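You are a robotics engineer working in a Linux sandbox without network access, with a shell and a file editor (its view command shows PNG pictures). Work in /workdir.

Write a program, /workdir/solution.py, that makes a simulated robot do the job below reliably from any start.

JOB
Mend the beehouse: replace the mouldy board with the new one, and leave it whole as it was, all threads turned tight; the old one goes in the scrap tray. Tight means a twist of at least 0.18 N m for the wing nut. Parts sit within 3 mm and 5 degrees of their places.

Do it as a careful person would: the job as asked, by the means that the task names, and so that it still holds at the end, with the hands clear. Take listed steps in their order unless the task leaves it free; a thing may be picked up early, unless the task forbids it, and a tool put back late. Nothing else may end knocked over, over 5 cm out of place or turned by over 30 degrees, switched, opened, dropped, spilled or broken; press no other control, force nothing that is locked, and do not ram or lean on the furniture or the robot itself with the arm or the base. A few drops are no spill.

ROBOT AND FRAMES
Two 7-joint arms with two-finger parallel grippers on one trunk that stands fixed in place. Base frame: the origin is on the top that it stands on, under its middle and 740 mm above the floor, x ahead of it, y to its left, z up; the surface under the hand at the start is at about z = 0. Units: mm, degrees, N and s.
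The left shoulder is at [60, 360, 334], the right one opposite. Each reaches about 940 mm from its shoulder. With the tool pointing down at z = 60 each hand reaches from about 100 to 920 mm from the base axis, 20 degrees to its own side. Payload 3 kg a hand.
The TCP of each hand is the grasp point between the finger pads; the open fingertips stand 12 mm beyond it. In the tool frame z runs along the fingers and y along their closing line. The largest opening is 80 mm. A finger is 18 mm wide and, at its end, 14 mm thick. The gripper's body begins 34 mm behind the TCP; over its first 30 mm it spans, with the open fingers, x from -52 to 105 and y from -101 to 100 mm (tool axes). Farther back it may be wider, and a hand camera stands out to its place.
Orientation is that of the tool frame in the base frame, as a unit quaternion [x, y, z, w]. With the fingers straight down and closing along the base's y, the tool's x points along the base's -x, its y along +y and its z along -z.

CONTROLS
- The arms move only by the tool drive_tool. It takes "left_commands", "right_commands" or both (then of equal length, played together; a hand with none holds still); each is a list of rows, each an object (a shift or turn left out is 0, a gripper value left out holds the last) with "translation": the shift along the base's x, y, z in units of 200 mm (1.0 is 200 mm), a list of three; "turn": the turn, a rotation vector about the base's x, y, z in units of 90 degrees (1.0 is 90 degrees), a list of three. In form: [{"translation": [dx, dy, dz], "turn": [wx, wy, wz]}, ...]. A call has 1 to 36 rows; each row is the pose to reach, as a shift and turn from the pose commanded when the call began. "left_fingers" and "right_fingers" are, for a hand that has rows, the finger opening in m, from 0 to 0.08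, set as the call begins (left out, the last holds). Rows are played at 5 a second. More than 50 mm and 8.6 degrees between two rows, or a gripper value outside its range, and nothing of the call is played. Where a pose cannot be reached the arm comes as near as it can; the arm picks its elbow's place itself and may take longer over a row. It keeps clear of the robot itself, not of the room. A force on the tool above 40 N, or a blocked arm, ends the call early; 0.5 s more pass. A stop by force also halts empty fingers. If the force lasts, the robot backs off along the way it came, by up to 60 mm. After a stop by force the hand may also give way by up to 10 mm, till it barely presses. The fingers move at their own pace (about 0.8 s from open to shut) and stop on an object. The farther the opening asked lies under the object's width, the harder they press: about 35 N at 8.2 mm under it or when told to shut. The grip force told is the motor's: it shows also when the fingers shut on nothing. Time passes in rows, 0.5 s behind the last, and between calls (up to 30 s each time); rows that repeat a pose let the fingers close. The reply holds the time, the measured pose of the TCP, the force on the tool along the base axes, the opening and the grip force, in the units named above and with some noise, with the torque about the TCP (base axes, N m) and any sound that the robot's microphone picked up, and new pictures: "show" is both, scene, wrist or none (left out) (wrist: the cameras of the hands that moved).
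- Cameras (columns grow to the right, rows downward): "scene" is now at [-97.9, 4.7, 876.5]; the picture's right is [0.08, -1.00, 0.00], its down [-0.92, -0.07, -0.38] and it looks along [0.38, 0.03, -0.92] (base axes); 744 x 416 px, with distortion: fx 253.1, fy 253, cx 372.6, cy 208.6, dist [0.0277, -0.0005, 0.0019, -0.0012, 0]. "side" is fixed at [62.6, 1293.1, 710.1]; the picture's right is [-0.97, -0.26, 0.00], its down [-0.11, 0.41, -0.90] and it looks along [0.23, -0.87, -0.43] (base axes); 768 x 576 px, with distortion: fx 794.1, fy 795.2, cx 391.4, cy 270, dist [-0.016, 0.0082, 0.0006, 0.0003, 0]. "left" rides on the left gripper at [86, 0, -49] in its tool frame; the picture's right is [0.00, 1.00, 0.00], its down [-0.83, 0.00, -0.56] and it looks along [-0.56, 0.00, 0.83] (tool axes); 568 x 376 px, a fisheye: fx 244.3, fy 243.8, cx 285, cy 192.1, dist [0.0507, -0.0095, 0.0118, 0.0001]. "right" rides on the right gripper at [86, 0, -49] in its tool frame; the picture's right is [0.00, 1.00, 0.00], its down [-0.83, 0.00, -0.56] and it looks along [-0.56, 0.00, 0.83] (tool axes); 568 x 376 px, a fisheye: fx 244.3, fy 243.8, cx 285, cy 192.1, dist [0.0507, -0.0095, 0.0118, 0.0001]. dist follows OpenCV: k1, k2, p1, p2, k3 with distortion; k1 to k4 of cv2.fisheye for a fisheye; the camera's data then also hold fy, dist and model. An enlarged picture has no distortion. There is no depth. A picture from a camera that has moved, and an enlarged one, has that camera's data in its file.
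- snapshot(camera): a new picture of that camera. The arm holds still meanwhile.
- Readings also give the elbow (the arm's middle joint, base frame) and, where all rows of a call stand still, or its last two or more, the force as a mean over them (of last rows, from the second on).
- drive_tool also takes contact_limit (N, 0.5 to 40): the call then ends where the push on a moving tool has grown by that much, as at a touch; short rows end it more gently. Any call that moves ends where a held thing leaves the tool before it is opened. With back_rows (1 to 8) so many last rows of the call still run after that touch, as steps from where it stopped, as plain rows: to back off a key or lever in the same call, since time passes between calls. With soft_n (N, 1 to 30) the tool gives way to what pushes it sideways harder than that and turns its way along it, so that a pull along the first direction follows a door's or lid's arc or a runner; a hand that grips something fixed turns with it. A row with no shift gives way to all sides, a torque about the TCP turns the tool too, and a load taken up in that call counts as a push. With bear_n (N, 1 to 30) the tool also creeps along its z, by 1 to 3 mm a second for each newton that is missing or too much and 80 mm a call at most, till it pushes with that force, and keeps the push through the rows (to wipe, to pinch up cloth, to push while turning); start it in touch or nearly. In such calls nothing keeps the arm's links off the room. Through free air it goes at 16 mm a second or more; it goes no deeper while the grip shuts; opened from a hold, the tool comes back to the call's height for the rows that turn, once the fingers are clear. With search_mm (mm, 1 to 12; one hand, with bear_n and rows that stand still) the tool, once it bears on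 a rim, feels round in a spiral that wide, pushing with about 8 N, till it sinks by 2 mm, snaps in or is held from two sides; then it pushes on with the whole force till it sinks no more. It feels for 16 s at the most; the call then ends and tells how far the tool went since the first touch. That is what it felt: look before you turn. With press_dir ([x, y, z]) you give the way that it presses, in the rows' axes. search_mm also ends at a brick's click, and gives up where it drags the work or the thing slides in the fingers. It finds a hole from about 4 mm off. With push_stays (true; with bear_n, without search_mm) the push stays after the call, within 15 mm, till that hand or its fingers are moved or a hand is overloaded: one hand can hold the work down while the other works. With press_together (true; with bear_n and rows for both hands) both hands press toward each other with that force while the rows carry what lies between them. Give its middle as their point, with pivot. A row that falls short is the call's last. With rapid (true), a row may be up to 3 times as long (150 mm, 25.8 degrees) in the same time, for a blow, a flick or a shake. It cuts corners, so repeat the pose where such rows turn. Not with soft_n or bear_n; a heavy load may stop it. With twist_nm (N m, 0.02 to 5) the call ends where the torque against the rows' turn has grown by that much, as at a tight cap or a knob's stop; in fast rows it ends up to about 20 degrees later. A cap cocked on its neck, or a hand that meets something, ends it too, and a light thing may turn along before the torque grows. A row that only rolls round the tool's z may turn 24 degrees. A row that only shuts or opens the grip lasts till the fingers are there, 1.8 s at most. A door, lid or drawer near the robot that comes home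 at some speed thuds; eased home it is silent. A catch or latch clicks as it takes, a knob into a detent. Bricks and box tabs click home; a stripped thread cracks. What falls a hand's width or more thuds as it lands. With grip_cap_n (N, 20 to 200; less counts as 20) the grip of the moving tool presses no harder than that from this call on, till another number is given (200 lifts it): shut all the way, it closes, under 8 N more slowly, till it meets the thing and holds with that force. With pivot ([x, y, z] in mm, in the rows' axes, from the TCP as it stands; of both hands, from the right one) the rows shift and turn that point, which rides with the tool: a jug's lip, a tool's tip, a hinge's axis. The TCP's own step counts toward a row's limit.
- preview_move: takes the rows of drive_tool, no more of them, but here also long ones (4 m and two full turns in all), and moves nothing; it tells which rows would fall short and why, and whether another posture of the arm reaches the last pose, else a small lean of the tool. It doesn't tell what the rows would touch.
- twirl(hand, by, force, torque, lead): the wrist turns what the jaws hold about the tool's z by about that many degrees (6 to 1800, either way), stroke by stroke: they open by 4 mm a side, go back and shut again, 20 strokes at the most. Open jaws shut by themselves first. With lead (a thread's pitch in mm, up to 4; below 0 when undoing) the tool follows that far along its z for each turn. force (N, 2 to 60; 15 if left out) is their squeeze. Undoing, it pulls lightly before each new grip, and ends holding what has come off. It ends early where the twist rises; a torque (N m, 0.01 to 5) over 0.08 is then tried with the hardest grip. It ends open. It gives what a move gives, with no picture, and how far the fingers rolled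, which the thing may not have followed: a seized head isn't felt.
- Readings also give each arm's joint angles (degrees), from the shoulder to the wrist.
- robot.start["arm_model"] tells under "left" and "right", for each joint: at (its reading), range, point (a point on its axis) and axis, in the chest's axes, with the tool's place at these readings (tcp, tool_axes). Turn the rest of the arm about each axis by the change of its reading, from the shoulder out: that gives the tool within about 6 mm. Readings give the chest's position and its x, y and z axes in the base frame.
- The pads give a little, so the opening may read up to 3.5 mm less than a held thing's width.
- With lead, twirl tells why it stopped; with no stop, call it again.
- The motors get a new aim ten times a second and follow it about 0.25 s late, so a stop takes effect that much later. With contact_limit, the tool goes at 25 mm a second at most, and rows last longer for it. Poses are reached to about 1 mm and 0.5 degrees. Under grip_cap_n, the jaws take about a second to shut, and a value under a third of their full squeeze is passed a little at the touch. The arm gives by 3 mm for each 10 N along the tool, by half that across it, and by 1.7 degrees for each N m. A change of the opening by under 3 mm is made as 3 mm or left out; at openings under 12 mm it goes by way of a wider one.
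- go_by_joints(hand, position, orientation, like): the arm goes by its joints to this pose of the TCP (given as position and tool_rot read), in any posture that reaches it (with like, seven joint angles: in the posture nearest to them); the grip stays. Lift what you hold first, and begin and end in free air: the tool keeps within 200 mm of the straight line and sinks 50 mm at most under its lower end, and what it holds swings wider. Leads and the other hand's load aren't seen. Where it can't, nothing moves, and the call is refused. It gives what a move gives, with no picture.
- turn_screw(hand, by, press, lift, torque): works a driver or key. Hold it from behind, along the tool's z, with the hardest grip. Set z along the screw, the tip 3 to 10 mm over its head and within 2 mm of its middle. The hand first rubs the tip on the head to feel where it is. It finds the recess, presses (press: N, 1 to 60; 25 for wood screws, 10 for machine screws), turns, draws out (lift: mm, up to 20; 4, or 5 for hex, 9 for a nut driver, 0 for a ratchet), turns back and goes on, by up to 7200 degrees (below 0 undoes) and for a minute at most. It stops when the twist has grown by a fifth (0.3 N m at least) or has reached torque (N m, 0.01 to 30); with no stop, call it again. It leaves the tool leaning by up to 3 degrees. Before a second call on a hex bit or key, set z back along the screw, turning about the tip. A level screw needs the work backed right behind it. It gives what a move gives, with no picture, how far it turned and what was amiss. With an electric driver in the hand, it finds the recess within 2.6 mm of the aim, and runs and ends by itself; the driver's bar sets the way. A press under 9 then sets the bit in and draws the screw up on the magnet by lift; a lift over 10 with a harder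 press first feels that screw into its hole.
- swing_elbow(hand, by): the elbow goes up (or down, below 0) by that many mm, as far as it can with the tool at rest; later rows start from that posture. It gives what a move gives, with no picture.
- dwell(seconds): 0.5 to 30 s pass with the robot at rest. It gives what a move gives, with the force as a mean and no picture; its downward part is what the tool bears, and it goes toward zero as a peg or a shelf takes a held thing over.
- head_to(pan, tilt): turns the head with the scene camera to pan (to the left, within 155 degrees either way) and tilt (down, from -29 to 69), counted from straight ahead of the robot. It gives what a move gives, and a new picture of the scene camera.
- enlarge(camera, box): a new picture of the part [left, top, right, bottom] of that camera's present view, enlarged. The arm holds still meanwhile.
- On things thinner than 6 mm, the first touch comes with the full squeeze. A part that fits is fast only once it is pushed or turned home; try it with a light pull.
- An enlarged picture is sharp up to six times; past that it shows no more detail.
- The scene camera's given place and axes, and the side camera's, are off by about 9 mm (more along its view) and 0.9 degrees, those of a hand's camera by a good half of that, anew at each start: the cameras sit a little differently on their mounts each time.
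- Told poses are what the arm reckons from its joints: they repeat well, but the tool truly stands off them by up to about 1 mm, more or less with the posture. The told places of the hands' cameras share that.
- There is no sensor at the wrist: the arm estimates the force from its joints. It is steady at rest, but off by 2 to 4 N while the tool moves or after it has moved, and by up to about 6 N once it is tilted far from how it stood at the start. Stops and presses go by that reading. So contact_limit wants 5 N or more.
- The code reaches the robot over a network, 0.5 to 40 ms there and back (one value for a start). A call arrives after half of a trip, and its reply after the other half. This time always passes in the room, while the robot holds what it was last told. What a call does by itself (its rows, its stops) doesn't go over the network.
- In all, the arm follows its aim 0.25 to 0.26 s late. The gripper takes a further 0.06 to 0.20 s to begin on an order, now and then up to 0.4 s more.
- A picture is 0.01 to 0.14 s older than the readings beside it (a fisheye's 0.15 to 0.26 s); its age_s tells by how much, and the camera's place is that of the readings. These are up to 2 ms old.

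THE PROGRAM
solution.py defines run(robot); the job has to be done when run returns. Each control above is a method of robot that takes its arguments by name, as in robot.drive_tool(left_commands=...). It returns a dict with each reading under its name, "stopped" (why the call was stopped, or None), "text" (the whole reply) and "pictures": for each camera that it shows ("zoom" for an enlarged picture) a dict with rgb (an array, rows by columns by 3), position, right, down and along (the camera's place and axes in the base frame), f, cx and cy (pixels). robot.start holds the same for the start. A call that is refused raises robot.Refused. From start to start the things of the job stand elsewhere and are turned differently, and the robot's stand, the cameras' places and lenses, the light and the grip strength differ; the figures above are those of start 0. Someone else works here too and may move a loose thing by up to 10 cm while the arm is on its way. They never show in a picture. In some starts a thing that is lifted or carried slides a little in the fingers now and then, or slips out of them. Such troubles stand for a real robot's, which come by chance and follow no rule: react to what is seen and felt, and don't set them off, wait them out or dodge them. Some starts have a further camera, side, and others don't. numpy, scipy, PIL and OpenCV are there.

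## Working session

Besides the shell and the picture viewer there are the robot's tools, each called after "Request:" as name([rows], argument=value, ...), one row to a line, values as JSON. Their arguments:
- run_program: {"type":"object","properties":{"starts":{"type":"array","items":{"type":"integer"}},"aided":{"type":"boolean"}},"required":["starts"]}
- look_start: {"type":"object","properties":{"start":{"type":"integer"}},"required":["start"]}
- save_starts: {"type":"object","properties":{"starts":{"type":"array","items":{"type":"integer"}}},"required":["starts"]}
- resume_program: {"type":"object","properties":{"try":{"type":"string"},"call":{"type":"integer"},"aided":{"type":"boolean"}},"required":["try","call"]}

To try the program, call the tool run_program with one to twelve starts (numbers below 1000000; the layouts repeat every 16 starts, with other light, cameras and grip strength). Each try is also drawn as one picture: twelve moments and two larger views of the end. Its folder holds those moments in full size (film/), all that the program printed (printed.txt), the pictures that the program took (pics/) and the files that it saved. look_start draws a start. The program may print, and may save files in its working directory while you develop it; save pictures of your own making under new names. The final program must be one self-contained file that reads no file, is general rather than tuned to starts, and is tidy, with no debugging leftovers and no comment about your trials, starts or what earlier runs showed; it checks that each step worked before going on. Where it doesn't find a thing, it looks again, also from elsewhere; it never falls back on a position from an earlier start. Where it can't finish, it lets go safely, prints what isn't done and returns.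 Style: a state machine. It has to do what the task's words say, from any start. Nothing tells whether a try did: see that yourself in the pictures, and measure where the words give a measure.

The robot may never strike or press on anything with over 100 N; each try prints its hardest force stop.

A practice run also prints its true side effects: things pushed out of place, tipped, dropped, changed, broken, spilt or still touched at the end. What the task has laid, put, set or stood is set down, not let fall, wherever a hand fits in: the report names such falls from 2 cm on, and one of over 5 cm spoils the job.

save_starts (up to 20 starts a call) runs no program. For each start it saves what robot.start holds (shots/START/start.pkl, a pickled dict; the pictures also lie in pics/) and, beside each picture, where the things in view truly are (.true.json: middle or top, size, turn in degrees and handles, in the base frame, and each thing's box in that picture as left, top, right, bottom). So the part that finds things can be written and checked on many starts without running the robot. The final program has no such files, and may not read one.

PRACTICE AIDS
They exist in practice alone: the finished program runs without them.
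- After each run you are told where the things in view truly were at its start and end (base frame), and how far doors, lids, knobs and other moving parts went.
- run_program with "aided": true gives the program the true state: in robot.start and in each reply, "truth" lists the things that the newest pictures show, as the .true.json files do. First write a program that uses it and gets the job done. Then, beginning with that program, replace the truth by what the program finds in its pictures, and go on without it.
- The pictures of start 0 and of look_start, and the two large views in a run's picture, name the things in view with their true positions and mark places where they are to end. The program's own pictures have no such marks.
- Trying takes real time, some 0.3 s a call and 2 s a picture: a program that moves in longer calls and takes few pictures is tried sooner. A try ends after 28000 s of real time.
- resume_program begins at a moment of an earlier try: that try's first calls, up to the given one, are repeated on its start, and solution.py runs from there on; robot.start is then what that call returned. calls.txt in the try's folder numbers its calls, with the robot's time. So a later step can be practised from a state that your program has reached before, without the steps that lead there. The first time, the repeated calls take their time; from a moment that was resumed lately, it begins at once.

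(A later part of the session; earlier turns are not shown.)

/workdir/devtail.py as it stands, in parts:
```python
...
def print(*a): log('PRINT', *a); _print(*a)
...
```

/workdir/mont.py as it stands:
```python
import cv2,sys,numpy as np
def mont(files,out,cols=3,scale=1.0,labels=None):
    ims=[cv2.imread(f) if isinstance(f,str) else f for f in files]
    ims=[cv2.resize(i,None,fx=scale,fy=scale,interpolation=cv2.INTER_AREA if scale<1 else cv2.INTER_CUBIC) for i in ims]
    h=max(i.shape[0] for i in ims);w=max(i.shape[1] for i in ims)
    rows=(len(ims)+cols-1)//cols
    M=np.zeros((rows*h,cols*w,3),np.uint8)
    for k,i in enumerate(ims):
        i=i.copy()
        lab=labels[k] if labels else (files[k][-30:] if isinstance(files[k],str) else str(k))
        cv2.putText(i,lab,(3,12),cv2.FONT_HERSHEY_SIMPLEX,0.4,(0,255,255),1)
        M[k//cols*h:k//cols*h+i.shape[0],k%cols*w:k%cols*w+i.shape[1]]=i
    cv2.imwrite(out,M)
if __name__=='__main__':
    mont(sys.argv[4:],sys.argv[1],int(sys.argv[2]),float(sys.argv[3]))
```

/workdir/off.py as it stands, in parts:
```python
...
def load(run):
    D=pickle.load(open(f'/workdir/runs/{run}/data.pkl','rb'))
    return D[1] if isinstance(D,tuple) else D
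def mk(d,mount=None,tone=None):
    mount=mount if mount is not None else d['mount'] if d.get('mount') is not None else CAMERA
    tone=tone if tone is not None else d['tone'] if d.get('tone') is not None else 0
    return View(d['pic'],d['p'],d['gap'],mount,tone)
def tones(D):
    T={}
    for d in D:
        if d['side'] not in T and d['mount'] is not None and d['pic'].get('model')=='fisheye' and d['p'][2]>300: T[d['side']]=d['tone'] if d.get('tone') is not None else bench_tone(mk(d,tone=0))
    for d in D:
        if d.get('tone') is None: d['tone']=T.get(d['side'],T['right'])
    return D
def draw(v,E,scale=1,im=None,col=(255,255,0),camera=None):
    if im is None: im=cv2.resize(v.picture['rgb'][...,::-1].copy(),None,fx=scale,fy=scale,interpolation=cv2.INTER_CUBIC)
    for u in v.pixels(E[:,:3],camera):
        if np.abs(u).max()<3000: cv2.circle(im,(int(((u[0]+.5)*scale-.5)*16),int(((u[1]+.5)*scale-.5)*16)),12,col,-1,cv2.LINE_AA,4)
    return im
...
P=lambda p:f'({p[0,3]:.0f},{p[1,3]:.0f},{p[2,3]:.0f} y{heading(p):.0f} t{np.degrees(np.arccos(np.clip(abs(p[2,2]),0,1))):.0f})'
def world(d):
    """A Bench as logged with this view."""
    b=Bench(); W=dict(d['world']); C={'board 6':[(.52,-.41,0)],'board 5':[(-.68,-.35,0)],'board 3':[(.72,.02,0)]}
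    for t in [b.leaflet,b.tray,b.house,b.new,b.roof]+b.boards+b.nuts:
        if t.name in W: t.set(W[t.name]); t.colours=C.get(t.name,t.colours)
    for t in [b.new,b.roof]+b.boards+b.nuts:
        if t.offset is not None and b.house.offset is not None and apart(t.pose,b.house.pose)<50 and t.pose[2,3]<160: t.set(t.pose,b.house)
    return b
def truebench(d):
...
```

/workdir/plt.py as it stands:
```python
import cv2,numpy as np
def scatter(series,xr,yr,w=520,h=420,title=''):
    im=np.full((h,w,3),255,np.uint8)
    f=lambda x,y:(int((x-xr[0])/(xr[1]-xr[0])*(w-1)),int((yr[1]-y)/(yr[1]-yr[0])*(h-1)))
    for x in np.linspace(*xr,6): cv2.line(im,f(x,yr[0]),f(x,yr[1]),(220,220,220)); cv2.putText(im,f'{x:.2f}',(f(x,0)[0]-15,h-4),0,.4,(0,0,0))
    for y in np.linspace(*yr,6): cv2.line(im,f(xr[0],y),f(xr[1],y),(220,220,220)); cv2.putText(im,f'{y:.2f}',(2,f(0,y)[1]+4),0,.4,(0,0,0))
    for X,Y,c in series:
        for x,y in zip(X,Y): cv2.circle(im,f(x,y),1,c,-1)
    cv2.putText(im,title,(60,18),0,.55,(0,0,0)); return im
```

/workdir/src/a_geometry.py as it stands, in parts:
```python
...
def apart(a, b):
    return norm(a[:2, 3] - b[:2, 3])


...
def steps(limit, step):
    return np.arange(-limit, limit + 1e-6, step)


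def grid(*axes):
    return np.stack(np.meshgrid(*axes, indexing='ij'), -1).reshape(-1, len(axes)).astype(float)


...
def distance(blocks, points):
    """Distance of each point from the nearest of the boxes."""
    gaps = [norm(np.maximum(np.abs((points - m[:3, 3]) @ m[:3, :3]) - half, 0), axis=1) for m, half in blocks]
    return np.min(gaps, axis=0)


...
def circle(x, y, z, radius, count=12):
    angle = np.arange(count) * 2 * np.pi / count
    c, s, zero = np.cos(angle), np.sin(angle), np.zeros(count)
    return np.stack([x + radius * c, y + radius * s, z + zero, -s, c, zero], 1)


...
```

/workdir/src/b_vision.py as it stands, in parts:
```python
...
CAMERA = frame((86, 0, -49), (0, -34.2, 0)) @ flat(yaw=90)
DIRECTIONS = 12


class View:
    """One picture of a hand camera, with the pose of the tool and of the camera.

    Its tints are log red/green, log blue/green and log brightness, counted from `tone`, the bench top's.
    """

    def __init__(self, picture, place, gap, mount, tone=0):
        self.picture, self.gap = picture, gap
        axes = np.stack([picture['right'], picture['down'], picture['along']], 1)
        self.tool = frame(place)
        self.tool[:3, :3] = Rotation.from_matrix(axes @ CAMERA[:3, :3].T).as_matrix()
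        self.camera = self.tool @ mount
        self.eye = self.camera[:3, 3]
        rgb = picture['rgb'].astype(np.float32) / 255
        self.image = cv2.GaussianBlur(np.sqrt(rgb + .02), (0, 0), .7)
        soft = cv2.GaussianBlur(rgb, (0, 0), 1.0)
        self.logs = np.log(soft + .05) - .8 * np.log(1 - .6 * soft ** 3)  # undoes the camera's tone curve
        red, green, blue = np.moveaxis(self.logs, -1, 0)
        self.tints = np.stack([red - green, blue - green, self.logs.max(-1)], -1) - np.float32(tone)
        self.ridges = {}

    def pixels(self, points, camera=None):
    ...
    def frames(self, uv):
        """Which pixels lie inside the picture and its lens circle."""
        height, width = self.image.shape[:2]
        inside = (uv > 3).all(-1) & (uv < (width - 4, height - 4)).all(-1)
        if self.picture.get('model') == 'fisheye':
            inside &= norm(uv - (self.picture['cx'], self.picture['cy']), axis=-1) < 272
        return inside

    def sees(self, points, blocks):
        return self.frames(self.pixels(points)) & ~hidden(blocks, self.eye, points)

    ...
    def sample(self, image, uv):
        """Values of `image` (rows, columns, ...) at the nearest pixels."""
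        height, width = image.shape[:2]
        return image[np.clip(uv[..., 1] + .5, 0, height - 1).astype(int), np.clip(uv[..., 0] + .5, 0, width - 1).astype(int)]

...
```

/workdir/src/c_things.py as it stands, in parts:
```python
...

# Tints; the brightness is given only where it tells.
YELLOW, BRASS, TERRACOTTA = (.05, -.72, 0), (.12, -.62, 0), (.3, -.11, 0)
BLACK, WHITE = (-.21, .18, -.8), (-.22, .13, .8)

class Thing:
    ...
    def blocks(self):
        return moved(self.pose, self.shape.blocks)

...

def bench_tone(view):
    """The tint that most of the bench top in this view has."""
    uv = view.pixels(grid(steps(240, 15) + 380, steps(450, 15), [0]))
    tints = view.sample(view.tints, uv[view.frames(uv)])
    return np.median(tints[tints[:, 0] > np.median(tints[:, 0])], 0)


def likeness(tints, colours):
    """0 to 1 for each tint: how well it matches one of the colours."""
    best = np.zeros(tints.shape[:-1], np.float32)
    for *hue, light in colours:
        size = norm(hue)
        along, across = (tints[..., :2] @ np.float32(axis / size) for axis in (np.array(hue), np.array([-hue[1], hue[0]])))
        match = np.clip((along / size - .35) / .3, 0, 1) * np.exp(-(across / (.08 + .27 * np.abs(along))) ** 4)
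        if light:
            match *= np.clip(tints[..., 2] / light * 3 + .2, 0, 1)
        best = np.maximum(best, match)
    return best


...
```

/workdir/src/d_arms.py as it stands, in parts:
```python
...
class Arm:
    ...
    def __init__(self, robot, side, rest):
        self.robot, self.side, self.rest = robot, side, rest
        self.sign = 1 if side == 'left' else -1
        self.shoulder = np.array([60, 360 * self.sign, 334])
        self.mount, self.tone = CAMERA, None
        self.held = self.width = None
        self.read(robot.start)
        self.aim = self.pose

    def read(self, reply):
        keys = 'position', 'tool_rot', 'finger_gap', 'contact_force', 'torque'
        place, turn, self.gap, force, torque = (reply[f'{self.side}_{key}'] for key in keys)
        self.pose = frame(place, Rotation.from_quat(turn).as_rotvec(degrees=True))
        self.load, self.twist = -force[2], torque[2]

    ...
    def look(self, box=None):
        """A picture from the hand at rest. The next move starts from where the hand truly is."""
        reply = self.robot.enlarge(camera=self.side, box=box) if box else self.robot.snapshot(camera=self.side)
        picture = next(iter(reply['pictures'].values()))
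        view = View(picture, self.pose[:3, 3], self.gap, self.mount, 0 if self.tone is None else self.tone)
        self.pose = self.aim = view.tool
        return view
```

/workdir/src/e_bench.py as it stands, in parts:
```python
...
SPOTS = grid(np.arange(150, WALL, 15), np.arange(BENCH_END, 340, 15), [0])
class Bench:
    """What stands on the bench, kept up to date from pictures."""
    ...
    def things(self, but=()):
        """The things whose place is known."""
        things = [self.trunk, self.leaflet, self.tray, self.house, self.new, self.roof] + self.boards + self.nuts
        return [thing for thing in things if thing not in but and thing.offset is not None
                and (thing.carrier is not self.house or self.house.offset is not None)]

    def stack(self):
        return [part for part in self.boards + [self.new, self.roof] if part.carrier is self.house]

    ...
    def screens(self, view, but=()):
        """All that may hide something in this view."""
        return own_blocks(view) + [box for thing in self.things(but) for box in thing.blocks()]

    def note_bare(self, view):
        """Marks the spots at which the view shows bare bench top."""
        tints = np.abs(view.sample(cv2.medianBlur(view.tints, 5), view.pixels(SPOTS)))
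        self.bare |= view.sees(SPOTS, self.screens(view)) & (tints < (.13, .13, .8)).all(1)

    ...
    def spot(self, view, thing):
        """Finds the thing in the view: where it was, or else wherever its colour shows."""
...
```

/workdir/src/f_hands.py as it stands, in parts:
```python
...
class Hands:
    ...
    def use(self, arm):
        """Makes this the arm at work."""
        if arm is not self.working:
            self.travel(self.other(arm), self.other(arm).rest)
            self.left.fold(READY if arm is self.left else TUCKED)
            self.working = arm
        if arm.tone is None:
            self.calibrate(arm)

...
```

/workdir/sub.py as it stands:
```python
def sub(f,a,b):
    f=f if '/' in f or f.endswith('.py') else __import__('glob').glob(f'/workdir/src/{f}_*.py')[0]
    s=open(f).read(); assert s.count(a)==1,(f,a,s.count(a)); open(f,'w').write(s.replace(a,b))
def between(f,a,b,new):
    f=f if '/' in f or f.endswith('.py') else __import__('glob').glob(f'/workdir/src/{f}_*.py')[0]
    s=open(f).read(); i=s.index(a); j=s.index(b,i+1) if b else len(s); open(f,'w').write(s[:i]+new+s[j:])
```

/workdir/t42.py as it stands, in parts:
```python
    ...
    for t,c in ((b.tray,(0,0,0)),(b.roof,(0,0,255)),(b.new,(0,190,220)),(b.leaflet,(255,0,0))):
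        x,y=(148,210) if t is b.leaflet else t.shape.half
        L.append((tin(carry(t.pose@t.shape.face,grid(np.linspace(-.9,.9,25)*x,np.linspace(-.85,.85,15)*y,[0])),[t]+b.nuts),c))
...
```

View /workdir/v/a.png

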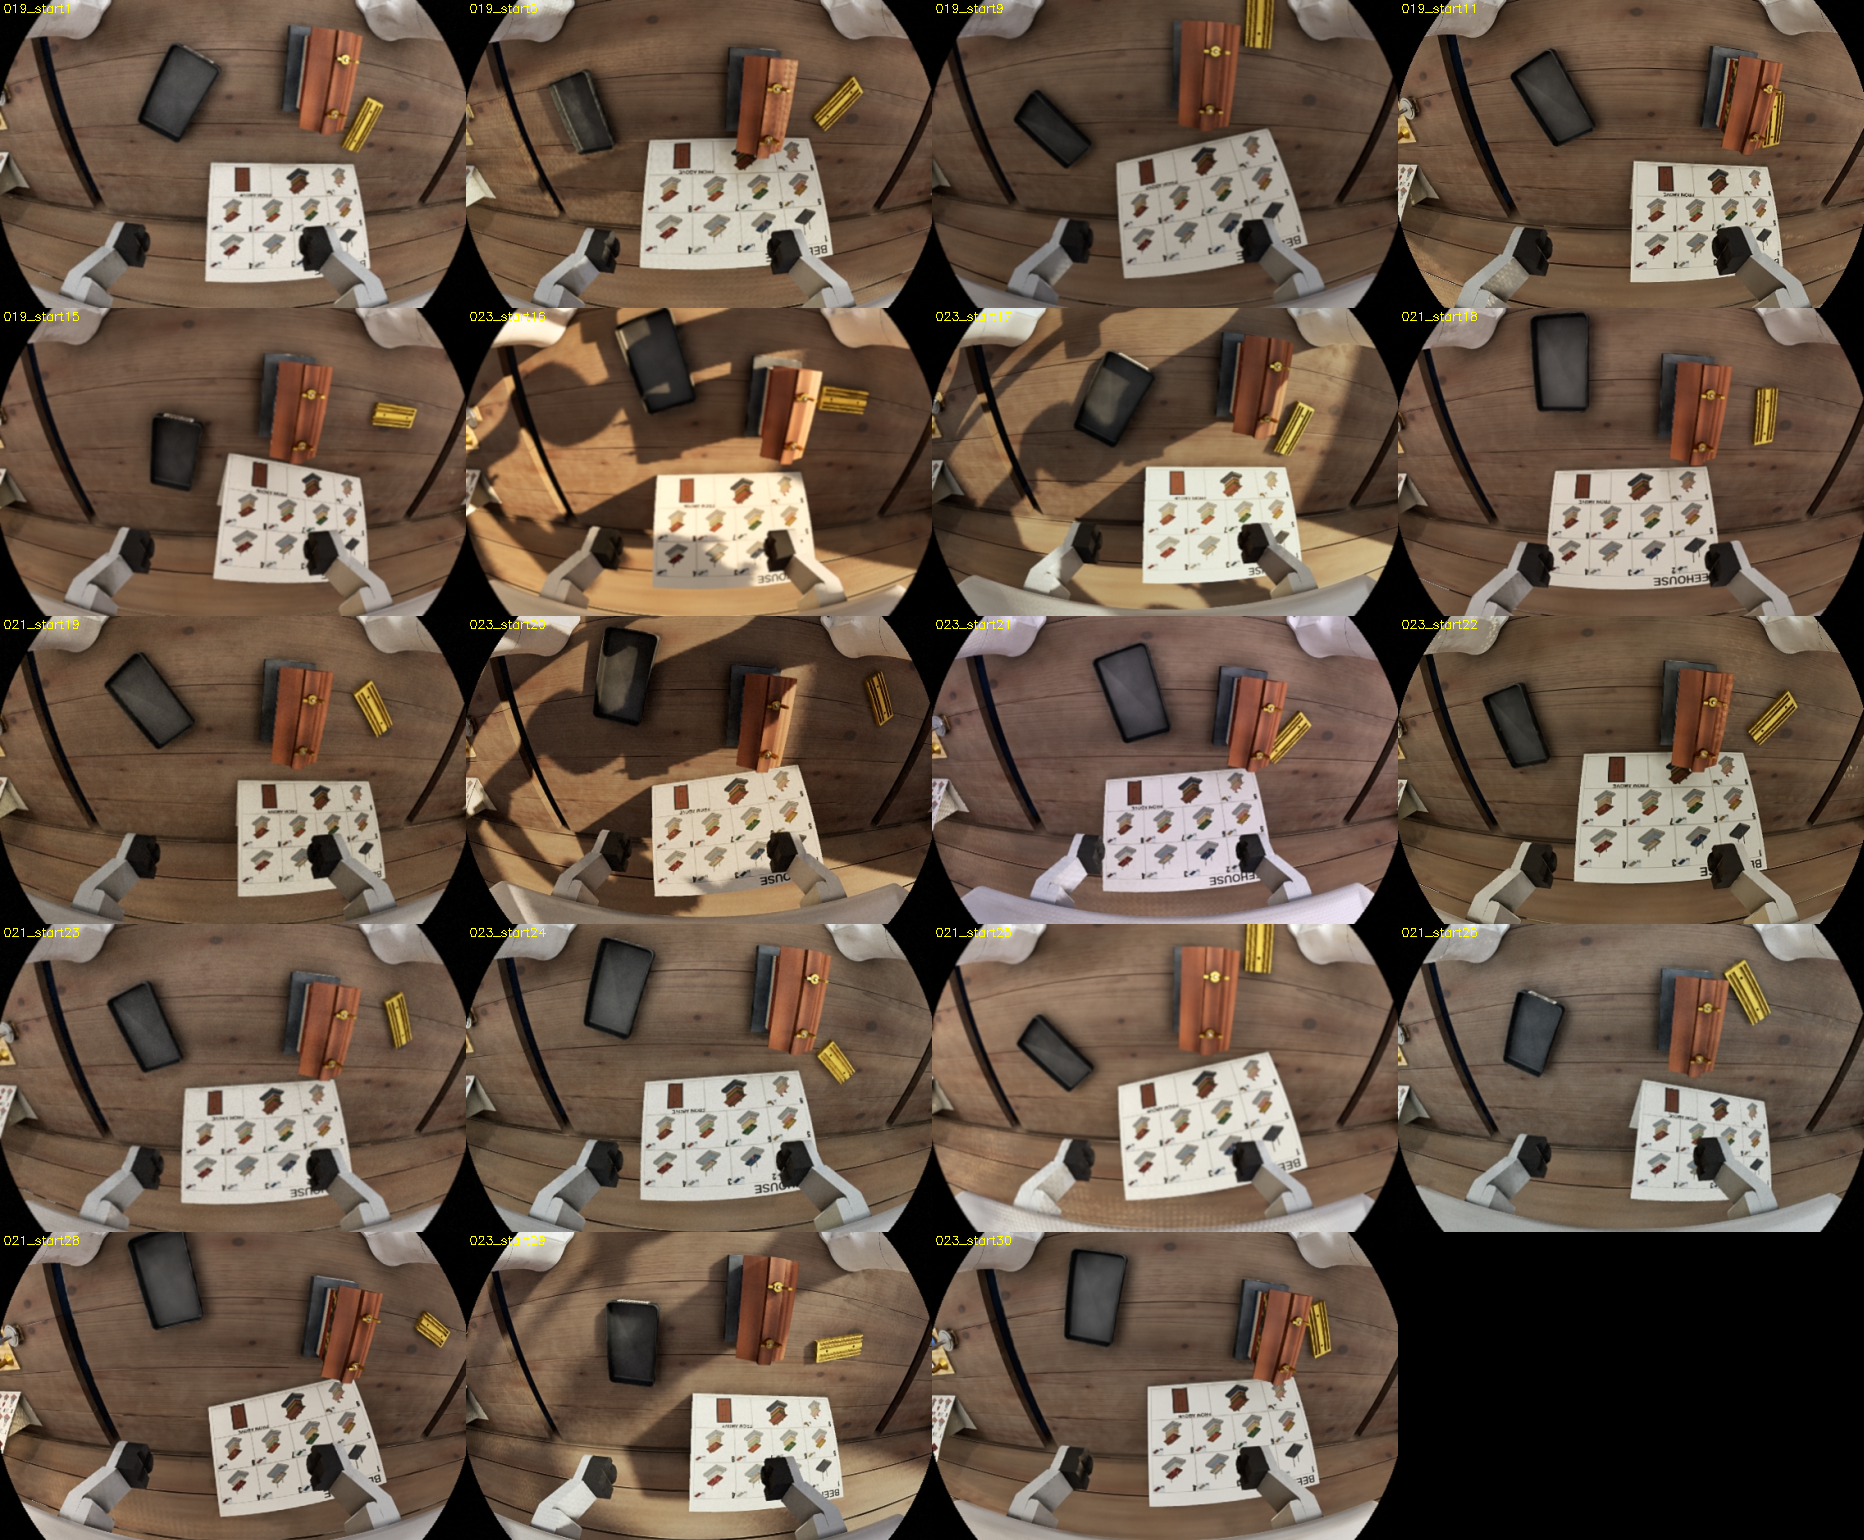

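```bash
cd /workdir; sed -i 's/        x,y=(148,210) if/        if t.offset is None: print(st,t.name,"none"); continue\n        x,y=(148,210) if/' t42.py; python t42.py && echo ok
```

```text
6 scrap tray none
ok
```

View /workdir/v/a.png

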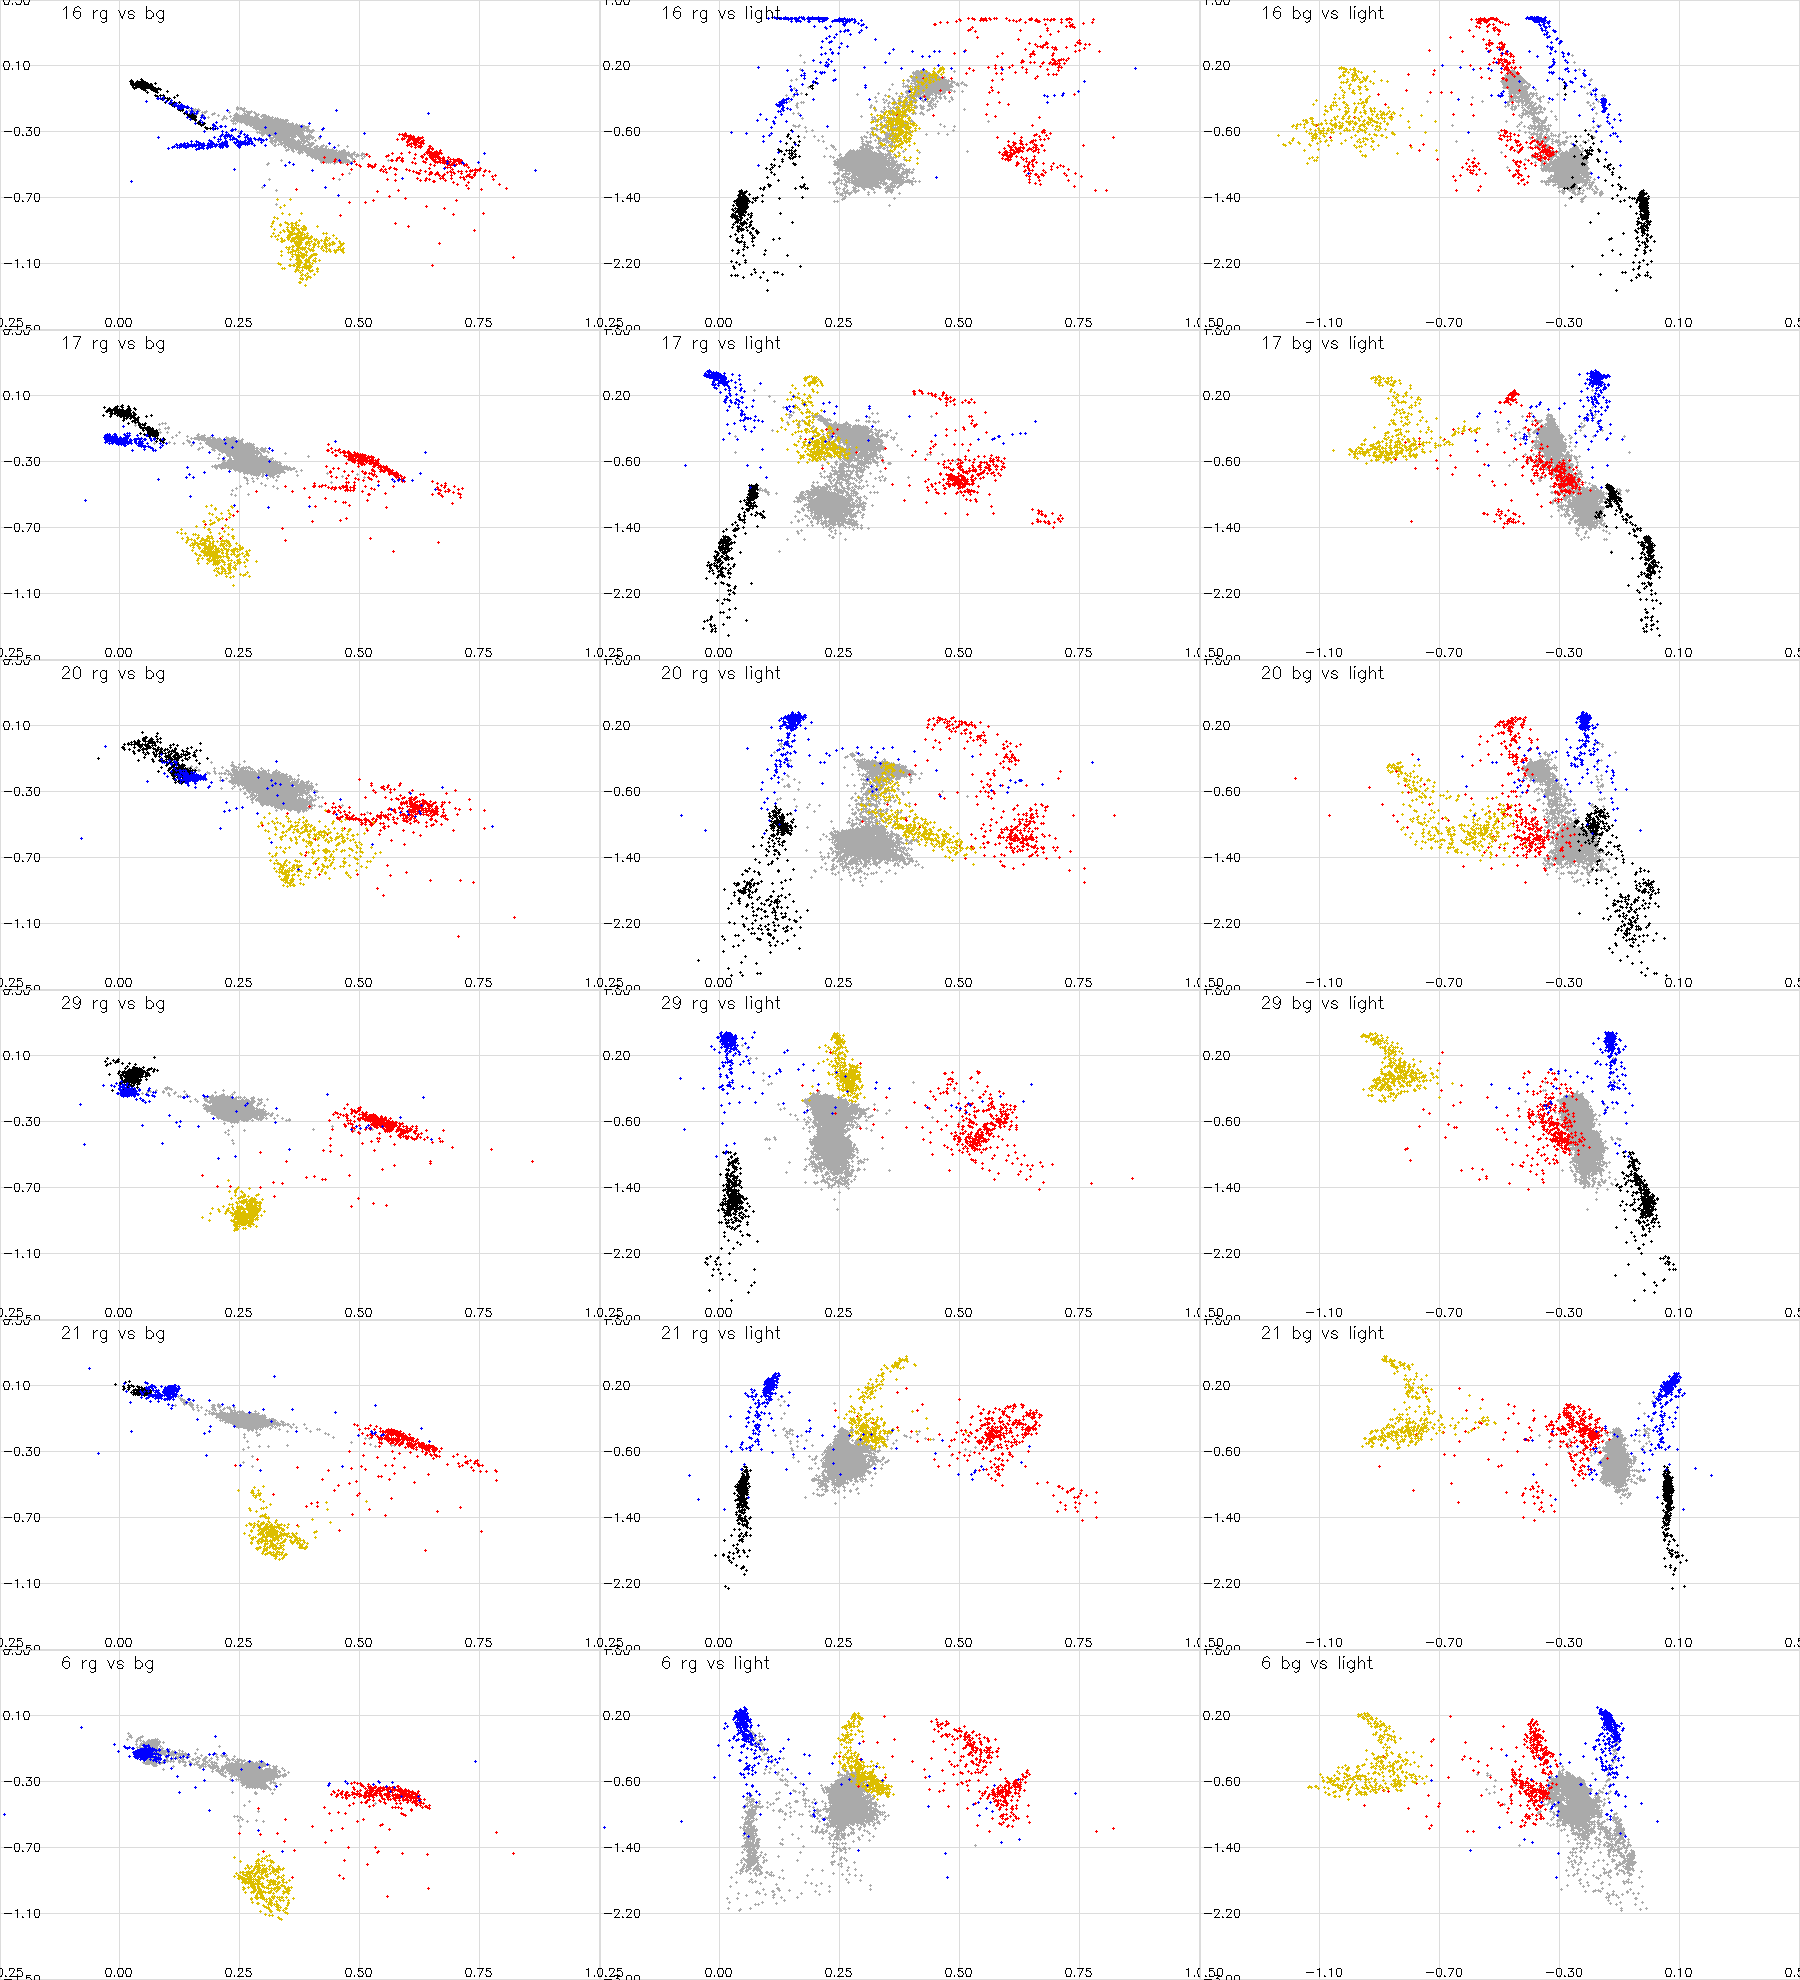

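```bash
cd /workdir; cat > t43.py <<'E'
from off import *
for run in ('023_start16','023_start22','023_start20'):
    D=load(run); print(run,len(D))
    for k in range(1,min(len(D),90),4):
        d=D[k]
        if d['side']!='right': continue
        v=mk(d,tone=0); b=world(d)
        p=grid(np.arange(100,700,8),np.arange(-400,500,8),[0]); p=p[distance([x for t in b.things() for x in t.blocks()],p)>15]
        p=p[v.sees(p,b.screens(v))]
        if len(p)<20: continue
        t=v.sample(v.tints,v.pixels(p))
        print(k,d['p'].round(),len(p),np.percentile(t[:,2],[5,15,50,85,95]),np.percentile(t[:,0],[15,50,85]),np.percentile(t[:,1],[15,50,85]))
E
python t43.py
```

```text
023_start16 82
1 [ 330. -200.  330.] 7741 [-1.47 -1.14 -0.81  0.25  0.78] [0.18 0.31 0.46] [-0.46 -0.31 -0.23]
9 [400. 220. 341.] 5799 [-1.64 -1.24 -1.03 -0.09 -0.02] [0.28 0.33 0.45] [-0.46 -0.29 -0.24]
13 [271. 113. 210.] 4128 [-1.84 -1.19 -0.97  0.02  0.08] [0.28 0.33 0.44] [-0.46 -0.3  -0.24]
29 [240. 169. 199.] 2560 [-2.08 -1.56 -0.99 -0.32 -0.05] [0.18 0.31 0.39] [-0.41 -0.28 -0.22]
33 [330. 169. 207.] 1892 [-1.16 -1.08 -0.95 -0.19  0.05] [0.29 0.33 0.39] [-0.41 -0.29 -0.25]
37 [286. 169. 195.] 3852 [-1.84 -1.25 -1.03 -0.35 -0.07] [0.28 0.33 0.39] [-0.42 -0.29 -0.24]
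41 [273. 112. 210.] 3819 [-1.82 -1.19 -0.95 -0.2   0.06] [0.28 0.33 0.4 ] [-0.42 -0.29 -0.25]
45 [416. -17.  59.] 1183 [-1.99 -1.29 -0.85  0.28  0.56] [0.26 0.31 0.39] [-0.44 -0.29 -0.23]
49 [289. -18.  58.] 1110 [-2.22 -1.85 -0.92  0.24  0.49] [0.09 0.28 0.44] [-0.46 -0.26 -0.07]
53 [281. -32.  61.] 1188 [-2.42 -1.91 -1.   -0.13  0.09] [0.1  0.27 0.35] [-0.41 -0.25 -0.09]
57 [290. -18. 150.] 920 [-2.35 -1.78 -1.08 -0.04  0.03] [0.08 0.31 0.43] [-0.46 -0.33 -0.1 ]
61 [290. -18. 150.] 1112 [-2.24 -1.78 -1.14 -0.53 -0.1 ] [0.09 0.27 0.38] [-0.43 -0.26 -0.11]
65 [ 321. -313.   63.] 937 [-1.93 -1.41 -0.83  0.25  0.59] [0.24 0.33 0.43] [-0.46 -0.33 -0.25]
69 [ 371. -288.  330.] 3450 [-1.61 -1.25 -0.99 -0.06  0.06] [0.25 0.31 0.37] [-0.42 -0.27 -0.22]
73 [330. 130. 380.] 3490 [-1.6  -1.09 -0.89  0.    0.13] [0.27 0.32 0.44] [-0.45 -0.26 -0.23]
77 [288. 328.  59.] 960 [-1.46 -1.33 -1.2  -1.07 -0.44] [0.3  0.35 0.39] [-0.37 -0.31 -0.26]
81 [ 349. -283.   60.] 743 [-1.61 -1.55 -1.33 -0.38 -0.32] [0.3  0.38 0.43] [-0.45 -0.39 -0.29]
023_start22 209
1 [ 330. -200.  329.] 7699 [-1.53 -1.16 -0.77 -0.15 -0.03] [0.03 0.21 0.26] [-0.32 -0.26 -0.15]
5 [240. 120. 207.] 1332 [-1.15 -1.06 -0.9  -0.8  -0.7 ] [0.2  0.22 0.25] [-0.3  -0.27 -0.24]
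9 [329. 119. 207.] 2537 [-1.19 -1.03 -0.8  -0.69 -0.62] [0.2  0.22 0.23] [-0.27 -0.25 -0.23]
13 [ 390. -155.   59.] 1271 [-1.36 -1.2  -0.94 -0.81 -0.75] [0.21 0.23 0.25] [-0.31 -0.28 -0.26]
17 [270. -50.  78.] 691 [-1.28 -1.17 -0.88 -0.76 -0.64] [0.2  0.22 0.25] [-0.29 -0.27 -0.26]
21 [ 507. -242.   58.] 790 [-1.78 -1.54 -1.15 -0.87 -0.77] [0.19 0.25 0.29] [-0.4  -0.31 -0.23]
25 [272. 118. 197.] 2487 [-1.22 -1.13 -0.97 -0.84 -0.74] [0.2  0.23 0.25] [-0.29 -0.27 -0.24]
29 [272. 118. 129.] 1851 [-1.27 -1.16 -0.94 -0.75 -0.67] [0.2  0.23 0.25] [-0.29 -0.27 -0.24]
33 [271.  64. 210.] 2466 [-1.16 -1.07 -0.91 -0.79 -0.69] [0.2  0.22 0.25] [-0.29 -0.26 -0.24]
37 [272. 118. 198.] 2457 [-1.11 -1.02 -0.86 -0.74 -0.68] [0.2  0.23 0.26] [-0.3  -0.26 -0.24]
41 [271.  38. 195.] 2617 [-1.12 -1.05 -0.92 -0.79 -0.68] [0.2  0.23 0.25] [-0.3  -0.27 -0.24]
45 [ 506. -242.   59.] 816 [-1.84 -1.6  -1.25 -0.93 -0.83] [0.2  0.24 0.3 ] [-0.46 -0.32 -0.24]
49 [ 512. -228.  150.] 1678 [-1.48 -1.25 -1.04 -0.76 -0.68] [0.18 0.22 0.26] [-0.33 -0.28 -0.22]
53 [ 507. -242.   59.] 1036 [-1.87 -1.6  -1.23 -0.9  -0.81] [0.19 0.23 0.28] [-0.47 -0.31 -0.24]
57 [ 513. -230.  150.] 939 [-1.33 -1.19 -0.99 -0.85 -0.8 ] [0.21 0.24 0.27] [-0.32 -0.29 -0.25]
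61 [ 513. -229.  150.] 1057 [-1.7  -1.29 -1.05 -0.76 -0.7 ] [0.19 0.22 0.26] [-0.33 -0.27 -0.24]
65 [ 509. -230.   58.] 1188 [-2.19 -1.65 -1.22 -0.71 -0.6 ] [0.18 0.23 0.28] [-0.39 -0.3  -0.23]
69 [272. 118. 198.] 2949 [-1.08 -1.   -0.87 -0.75 -0.67] [0.2  0.23 0.26] [-0.3  -0.27 -0.24]
73 [283.  38. 213.] 2807 [-1.14 -1.07 -0.94 -0.82 -0.7 ] [0.2  0.23 0.25] [-0.29 -0.27 -0.24]
77 [358. -50.  59.] 1400 [-1.37 -1.12 -0.94 -0.83 -0.77] [0.21 0.23 0.25] [-0.31 -0.28 -0.26]
81 [238. 118. 213.] 2407 [-1.06 -0.95 -0.78 -0.7  -0.65] [0.2  0.22 0.25] [-0.29 -0.26 -0.24]
85 [241. 118. 164.] 1680 [-1.01 -0.89 -0.73 -0.66 -0.63] [0.21 0.23 0.25] [-0.29 -0.26 -0.24]
89 [240. 117. 164.] 1092 [-0.99 -0.9  -0.77 -0.68 -0.64] [0.2  0.23 0.26] [-0.29 -0.26 -0.24]
023_start20 203
1 [ 330. -200.  330.] 7670 [-1.64 -1.29 -1.02  0.18  0.54] [0.19 0.29 0.38] [-0.38 -0.26 -0.2 ]
13 [ 525. -290.   62.] 1392 [-1.45 -1.32 -0.93 -0.14  0.2 ] [0.27 0.32 0.38] [-0.41 -0.33 -0.24]
17 [331. 119. 199.] 3071 [-1.26 -1.15 -1.05 -0.22 -0.13] [0.27 0.3  0.35] [-0.37 -0.24 -0.21]
21 [ 570. -230.  150.] 2547 [-1.41 -1.31 -1.02 -0.12  0.48] [0.25 0.29 0.35] [-0.38 -0.26 -0.2 ]
25 [ 570. -230.   57.] 1849 [-1.59 -1.41 -1.04 -0.14  0.19] [0.25 0.3  0.36] [-0.38 -0.27 -0.22]
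29 [ 573. -231.  150.] 2551 [-1.49 -1.38 -1.1  -0.22  0.27] [0.24 0.29 0.34] [-0.37 -0.25 -0.2 ]
33 [285. 118. 195.] 3903 [-1.31 -1.23 -1.1  -0.38 -0.21] [0.28 0.31 0.36] [-0.36 -0.25 -0.22]
37 [273.  64. 210.] 3691 [-1.33 -1.25 -1.11 -0.28 -0.22] [0.28 0.32 0.36] [-0.38 -0.27 -0.22]
41 [ 409. -206.   59.] 1356 [-1.44 -1.32 -0.88 -0.06  0.17] [0.28 0.34 0.38] [-0.4  -0.33 -0.26]
45 [ 393. -341.   59.] 712 [-1.56 -1.44 -1.17 -0.07  0.04] [0.21 0.27 0.33] [-0.36 -0.27 -0.22]
49 [273. 118. 197.] 2977 [-1.49 -1.4  -1.25 -0.47 -0.38] [0.27 0.31 0.35] [-0.36 -0.26 -0.22]
53 [318. 298.  59.] 1172 [-1.53 -1.38 -1.25 -0.59 -0.4 ] [0.3  0.35 0.39] [-0.36 -0.3  -0.24]
57 [273. 118. 127.] 2819 [-1.34 -1.21 -1.02 -0.22 -0.14] [0.28 0.33 0.37] [-0.38 -0.27 -0.22]
61 [273. 118. 199.] 3455 [-1.31 -1.23 -1.1  -0.32 -0.19] [0.28 0.31 0.36] [-0.36 -0.26 -0.22]
65 [274.  39. 196.] 3635 [-1.26 -1.18 -1.04 -0.24 -0.13] [0.28 0.31 0.37] [-0.38 -0.26 -0.22]
69 [330. -50.  76.] 992 [-1.44 -1.3  -1.03 -0.01  0.19] [0.24 0.29 0.34] [-0.36 -0.26 -0.2 ]
73 [ 525. -291.   59.] 1419 [-1.55 -1.45 -1.11 -0.23  0.12] [0.26 0.31 0.37] [-0.4  -0.32 -0.23]
77 [241. 119. 212.] 4744 [-1.35 -1.26 -1.11 -0.3  -0.2 ] [0.28 0.32 0.36] [-0.37 -0.26 -0.23]
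81 [242. 118. 163.] 1632 [-1.46 -1.33 -1.14 -1.05 -0.27] [0.27 0.3  0.33] [-0.3  -0.24 -0.21]
85 [242. 118. 162.] 1533 [-1.37 -1.27 -1.13 -0.84 -0.22] [0.27 0.31 0.34] [-0.31 -0.25 -0.21]
89 [241. 118. 163.] 1468 [-1.44 -1.34 -1.14 -0.63 -0.28] [0.27 0.32 0.36] [-0.36 -0.27 -0.21]
```

```bash
cd /workdir; cat sub.py; cat > e.py <<'E'
from sub import *
sub('b','''    Its tints are log red/green, log blue/green and log brightness, counted from `tone`, the bench top's.
    """

    def __init__(self, picture, place, gap, mount, tone=0):''','''    Its tints are log red/green, log blue/green and log brightness. They are counted from `tone`, which holds the
    tints of the bench top in the shade and in the light: the brighter a pixel, the more the second one counts.
    """

    def __init__(self, picture, place, gap, mount, tone):''')
sub('b','''        self.tints = np.stack([red - green, blue - green, self.logs.max(-1)], -1) - np.float32(tone)
''','''        shade, light = np.float32(tone)
        self.tints = np.stack([red - green, blue - green, self.logs.max(-1)], -1) - shade
        self.tints[..., :2] -= np.clip(self.tints[..., 2:] / (light - shade)[2], 0, 1) * (light - shade)[:2]
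''')
sub('b','''DIRECTIONS = 12
''','''DIRECTIONS, NO_TONE = 12, ((0, 0, 0), (0, 0, 1))
''')
sub('d','self.mount, self.tone = CAMERA, None','self.mount, self.tone = CAMERA, NO_TONE')
sub('d','0 if self.tone is None else self.tone','self.tone')
sub('f','if arm.tone is None:','if arm.tone is NO_TONE:')
between('c','def bench_tone(view):','def likeness','''def bench_tone(view):
    """The tints that the wooden bench top has in this view, in the shade and in the light."""
    uv = view.pixels(grid(steps(270, 15) + 400, steps(390, 15), [0]))
    tints = view.sample(view.tints, uv[view.frames(uv)])
    wood = tints[tints[:, 0] > np.quantile(tints[:, 0], .6) - .12]
    tenths = np.array_split(wood[np.argsort(wood[:, 2])], 10)
    return np.median(tenths[1], 0), np.median(tenths[8], 0)


''')
sub('c','BLACK, WHITE = (-.21, .18, -.8), (-.22, .13, .8)','BLACK, WHITE = (-.22, .14, -1), (-.22, .13, 1)')
sub('c','# Tints; the brightness is given only where it tells.','# Tints. The third number tells whether a thing is dark or bright, where that matters.')
sub('c','match *= np.clip(tints[..., 2] / light * 3 + .2, 0, 1)','match *= np.clip((tints[..., 2] - .55) * light * 4 + .5, 0, 1)')
E
python e.py
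python - <<'E'
import re
s=open('/workdir/off.py').read()
a=s.index('def mk('); b=s.index('def draw(')
s=s[:a]+'''def mk(d,mount=None,tone=None):
    mount=mount if mount is not None else d['mount'] if d.get('mount') is not None else CAMERA
    if tone is None: tone=d.get('tone')
    if np.shape(tone)!=(2,3): tone=NO_TONE
    return View(d['pic'],d['p'],d['gap'],mount,tone)
def tones(D):
    T={}
    for d in D:
        if d['side'] not in T and d['mount'] is not None and d['pic'].get('model')=='fisheye' and d['p'][2]>300: T[d['side']]=bench_tone(mk(d,tone=0))
    for d in D: d['tone']=T.get(d['side'],T['right'])
    return D
'''+s[b:]
open('/workdir/off.py','w').write(s)
E
cat > t44.py <<'E'
from off import *
S=pickle.load(open('surv.pkl','rb'))
ims=[];labs=[]
G=globals(); _seek=seek
def seek(*a):
    r=_seek(*a); last.append(r[1]); return r
_m=Bench.match
def m(s,*a):
    r=_m(s,*a); last.append(r); return r
Bench.match=m
for st,(r,f,D) in sorted(S.items()):
    tones(D); d=[d for d in f if abs(d['p'][2]-400)<5][0]
    v=mk(d); b=Bench(); tb=truebench(d); out=''
    for n in ('house','leaflet','tray','new'):
        last=[]; t=getattr(b,n); ok=b.spot(v,t); tt=getattr(tb,n)
        out+=f" | {n} {int(ok)} {np.round(last,2)} "+(f'{apart(t.pose,tt.pose):.1f}' if ok and tt.offset is not None else P(t.pose) if ok else '')
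    print(st,np.array(d['tone']).ravel(),out)
    if st in (16,17,20,29,21,6,22,25):
        im=np.stack([likeness(v.tints,[BLACK]),likeness(v.tints,[YELLOW]),likeness(v.tints,[TERRACOTTA])],-1)+likeness(v.tints,[WHITE])[...,None]*.5
        b.note_bare(v); im=(np.clip(im,0,1)*255).astype(np.uint8)
        for u in v.pixels(SPOTS[b.bare]): cv2.circle(im,tuple(u.round().astype(int).tolist()),0,(90,90,90),-1)
        ims.append(im); labs.append(r)
mont(ims,'v/a.png',3,1,labs)
E
python t44.py
```

```text
def sub(f,a,b):
    f=f if '/' in f or f.endswith('.py') else __import__('glob').glob(f'/workdir/src/{f}_*.py')[0]
    s=open(f).read(); assert s.count(a)==1,(f,a,s.count(a)); open(f,'w').write(s.replace(a,b))
def between(f,a,b,new):
    f=f if '/' in f or f.endswith('.py') else __import__('glob').glob(f'/workdir/src/{f}_*.py')[0]
    s=open(f).read(); i=s.index(a); j=s.index(b,i+1) if b else len(s); open(f,'w').write(s[:i]+new+s[j:])
1 [ 0.23 -0.2  -0.82  0.22 -0.19 -0.5 ]  | house 1 [0.87] 1.4 | leaflet 1 [0.66] (587,152,0 y-0 t0) | tray 1 [0.72] 0.9 | new 1 [0.7  0.77] 1.4
6 [ 0.26 -0.24 -1.03  0.27 -0.26 -0.6 ]  | house 1 [0.88] 1.0 | leaflet 0 [0.54]  | tray 1 [0.6] (330,-284,0 y8 t0) | new 1 [0.72] 8.0
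9 [ 0.23 -0.21 -1.15  0.22 -0.21 -0.8 ]  | house 1 [0.83] 1.9 | leaflet 1 [0.56] 3.4 | tray 1 [0.91] (384,-301,0 y38 t0) | new 1 [0.84] 3.2
11 [ 0.27 -0.26 -0.93  0.25 -0.25 -0.6 ]  | house 1 [0.92] 0.4 | leaflet 1 [0.63] (599,206,0 y-4 t0) | tray 1 [0.9] 2.5 | new 1 [0.9] 2.4
15 [ 0.27 -0.22 -0.97  0.25 -0.21 -0.63]  | house 1 [0.74] 2.0 | leaflet 1 [0.62] (571,177,0 y-11 t0) | tray 1 [0.97] (434,-148,0 y-14 t0) | new 1 [0.75 0.81] 3.2
16 [ 0.31 -0.26 -1.05  0.44 -0.46  0.13]  | house 1 [0.7] 1.5 | leaflet 1 [0.58] (602,98,0 y2 t0) | tray 1 [0.59] 2.6 | new 1 [0.88] 1.7
17 [ 0.24 -0.23 -1.06  0.29 -0.36  0.01]  | house 1 [0.9] 2.0 | leaflet 1 [0.64] (583,151,0 y-0 t0) | tray 1 [0.64] 0.3 | new 1 [0.64 0.77 0.78] 3.5
18 [ 0.27 -0.2  -0.93  0.26 -0.21 -0.59]  | house 1 [0.79] 1.2 | leaflet 1 [0.69] 5.9 | tray 1 [0.81] 5.2 | new 1 [0.95] 0.7
19 [ 0.27 -0.27 -0.9   0.26 -0.26 -0.6 ]  | house 1 [0.85] 1.7 | leaflet 1 [0.61] (605,220,0 y-1 t0) | tray 1 [0.84] 1.3 | new 1 [0.81 0.9 ] 2.1
20 [ 0.31 -0.24 -1.24  0.26 -0.29  0.13]  | house 1 [0.83] 1.7 | leaflet 1 [0.63] 3.4 | tray 1 [0.88] 1.5 | new 1 [0.86] 1.9
21 [ 0.26 -0.13 -0.92  0.27 -0.12 -0.37]  | house 1 [0.88] 2.2 | leaflet 1 [0.69] 3.6 | tray 1 [0.65] 1.4 | new 1 [0.74] 3.4
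22 [ 0.25 -0.31 -1.12  0.23 -0.28 -0.61]  | house 1 [0.82] 0.8 | leaflet 1 [0.63] 10.8 | tray 1 [0.94] (329,-288,0 y9 t0) | new 1 [0.85 0.98] 0.3
23 [ 0.23 -0.2  -0.85  0.22 -0.19 -0.53]  | house 1 [0.79] 0.2 | leaflet 1 [0.63] 3.5 | tray 1 [0.83] (321,-214,0 y16 t0) | new 1 [0.69 0.72] 0.5
24 [ 0.22 -0.23 -0.99  0.21 -0.2  -0.48]  | house 1 [0.89] 1.0 | leaflet 1 [0.64] 3.8 | tray 1 [0.81] 3.6 | new 1 [0.8 0.9] 0.7
25 [ 0.24 -0.2  -0.72  0.24 -0.21 -0.34]  | house 1 [0.81] 0.3 | leaflet 1 [0.56] 1.7 | tray 1 [0.77] (382,-299,0 y38 t0) | new 1 [0.74] 1.2
26 [ 0.15 -0.15 -0.86  0.15 -0.14 -0.53]  | house 1 [0.89] 1.7 | leaflet 0 [0.34]  | tray 1 [0.99] (333,-247,0 y-28 t0) | new 1 [0.87 0.86] 3.9
28 [ 0.24 -0.2  -0.94  0.23 -0.2  -0.66]  | house 1 [0.83] 1.5 | leaflet 1 [0.57] (584,155,0 y16 t0) | tray 1 [0.95] 4.3 | new 1 [0.95] 4.0
29 [ 0.25 -0.22 -1.05  0.22 -0.26 -0.29]  | house 1 [0.96] 0.7 | leaflet 1 [0.68] (590,196,0 y-2 t0) | tray 1 [0.84] 3.4 | new 1 [0.95] 0.4
30 [ 0.22 -0.18 -1.08  0.19 -0.16 -0.71]  | house 1 [0.87] 1.7 | leaflet 1 [0.64] (550,167,0 y5 t0) | tray 1 [0.8] 1.9 | new 1 [0.79] 2.4
```

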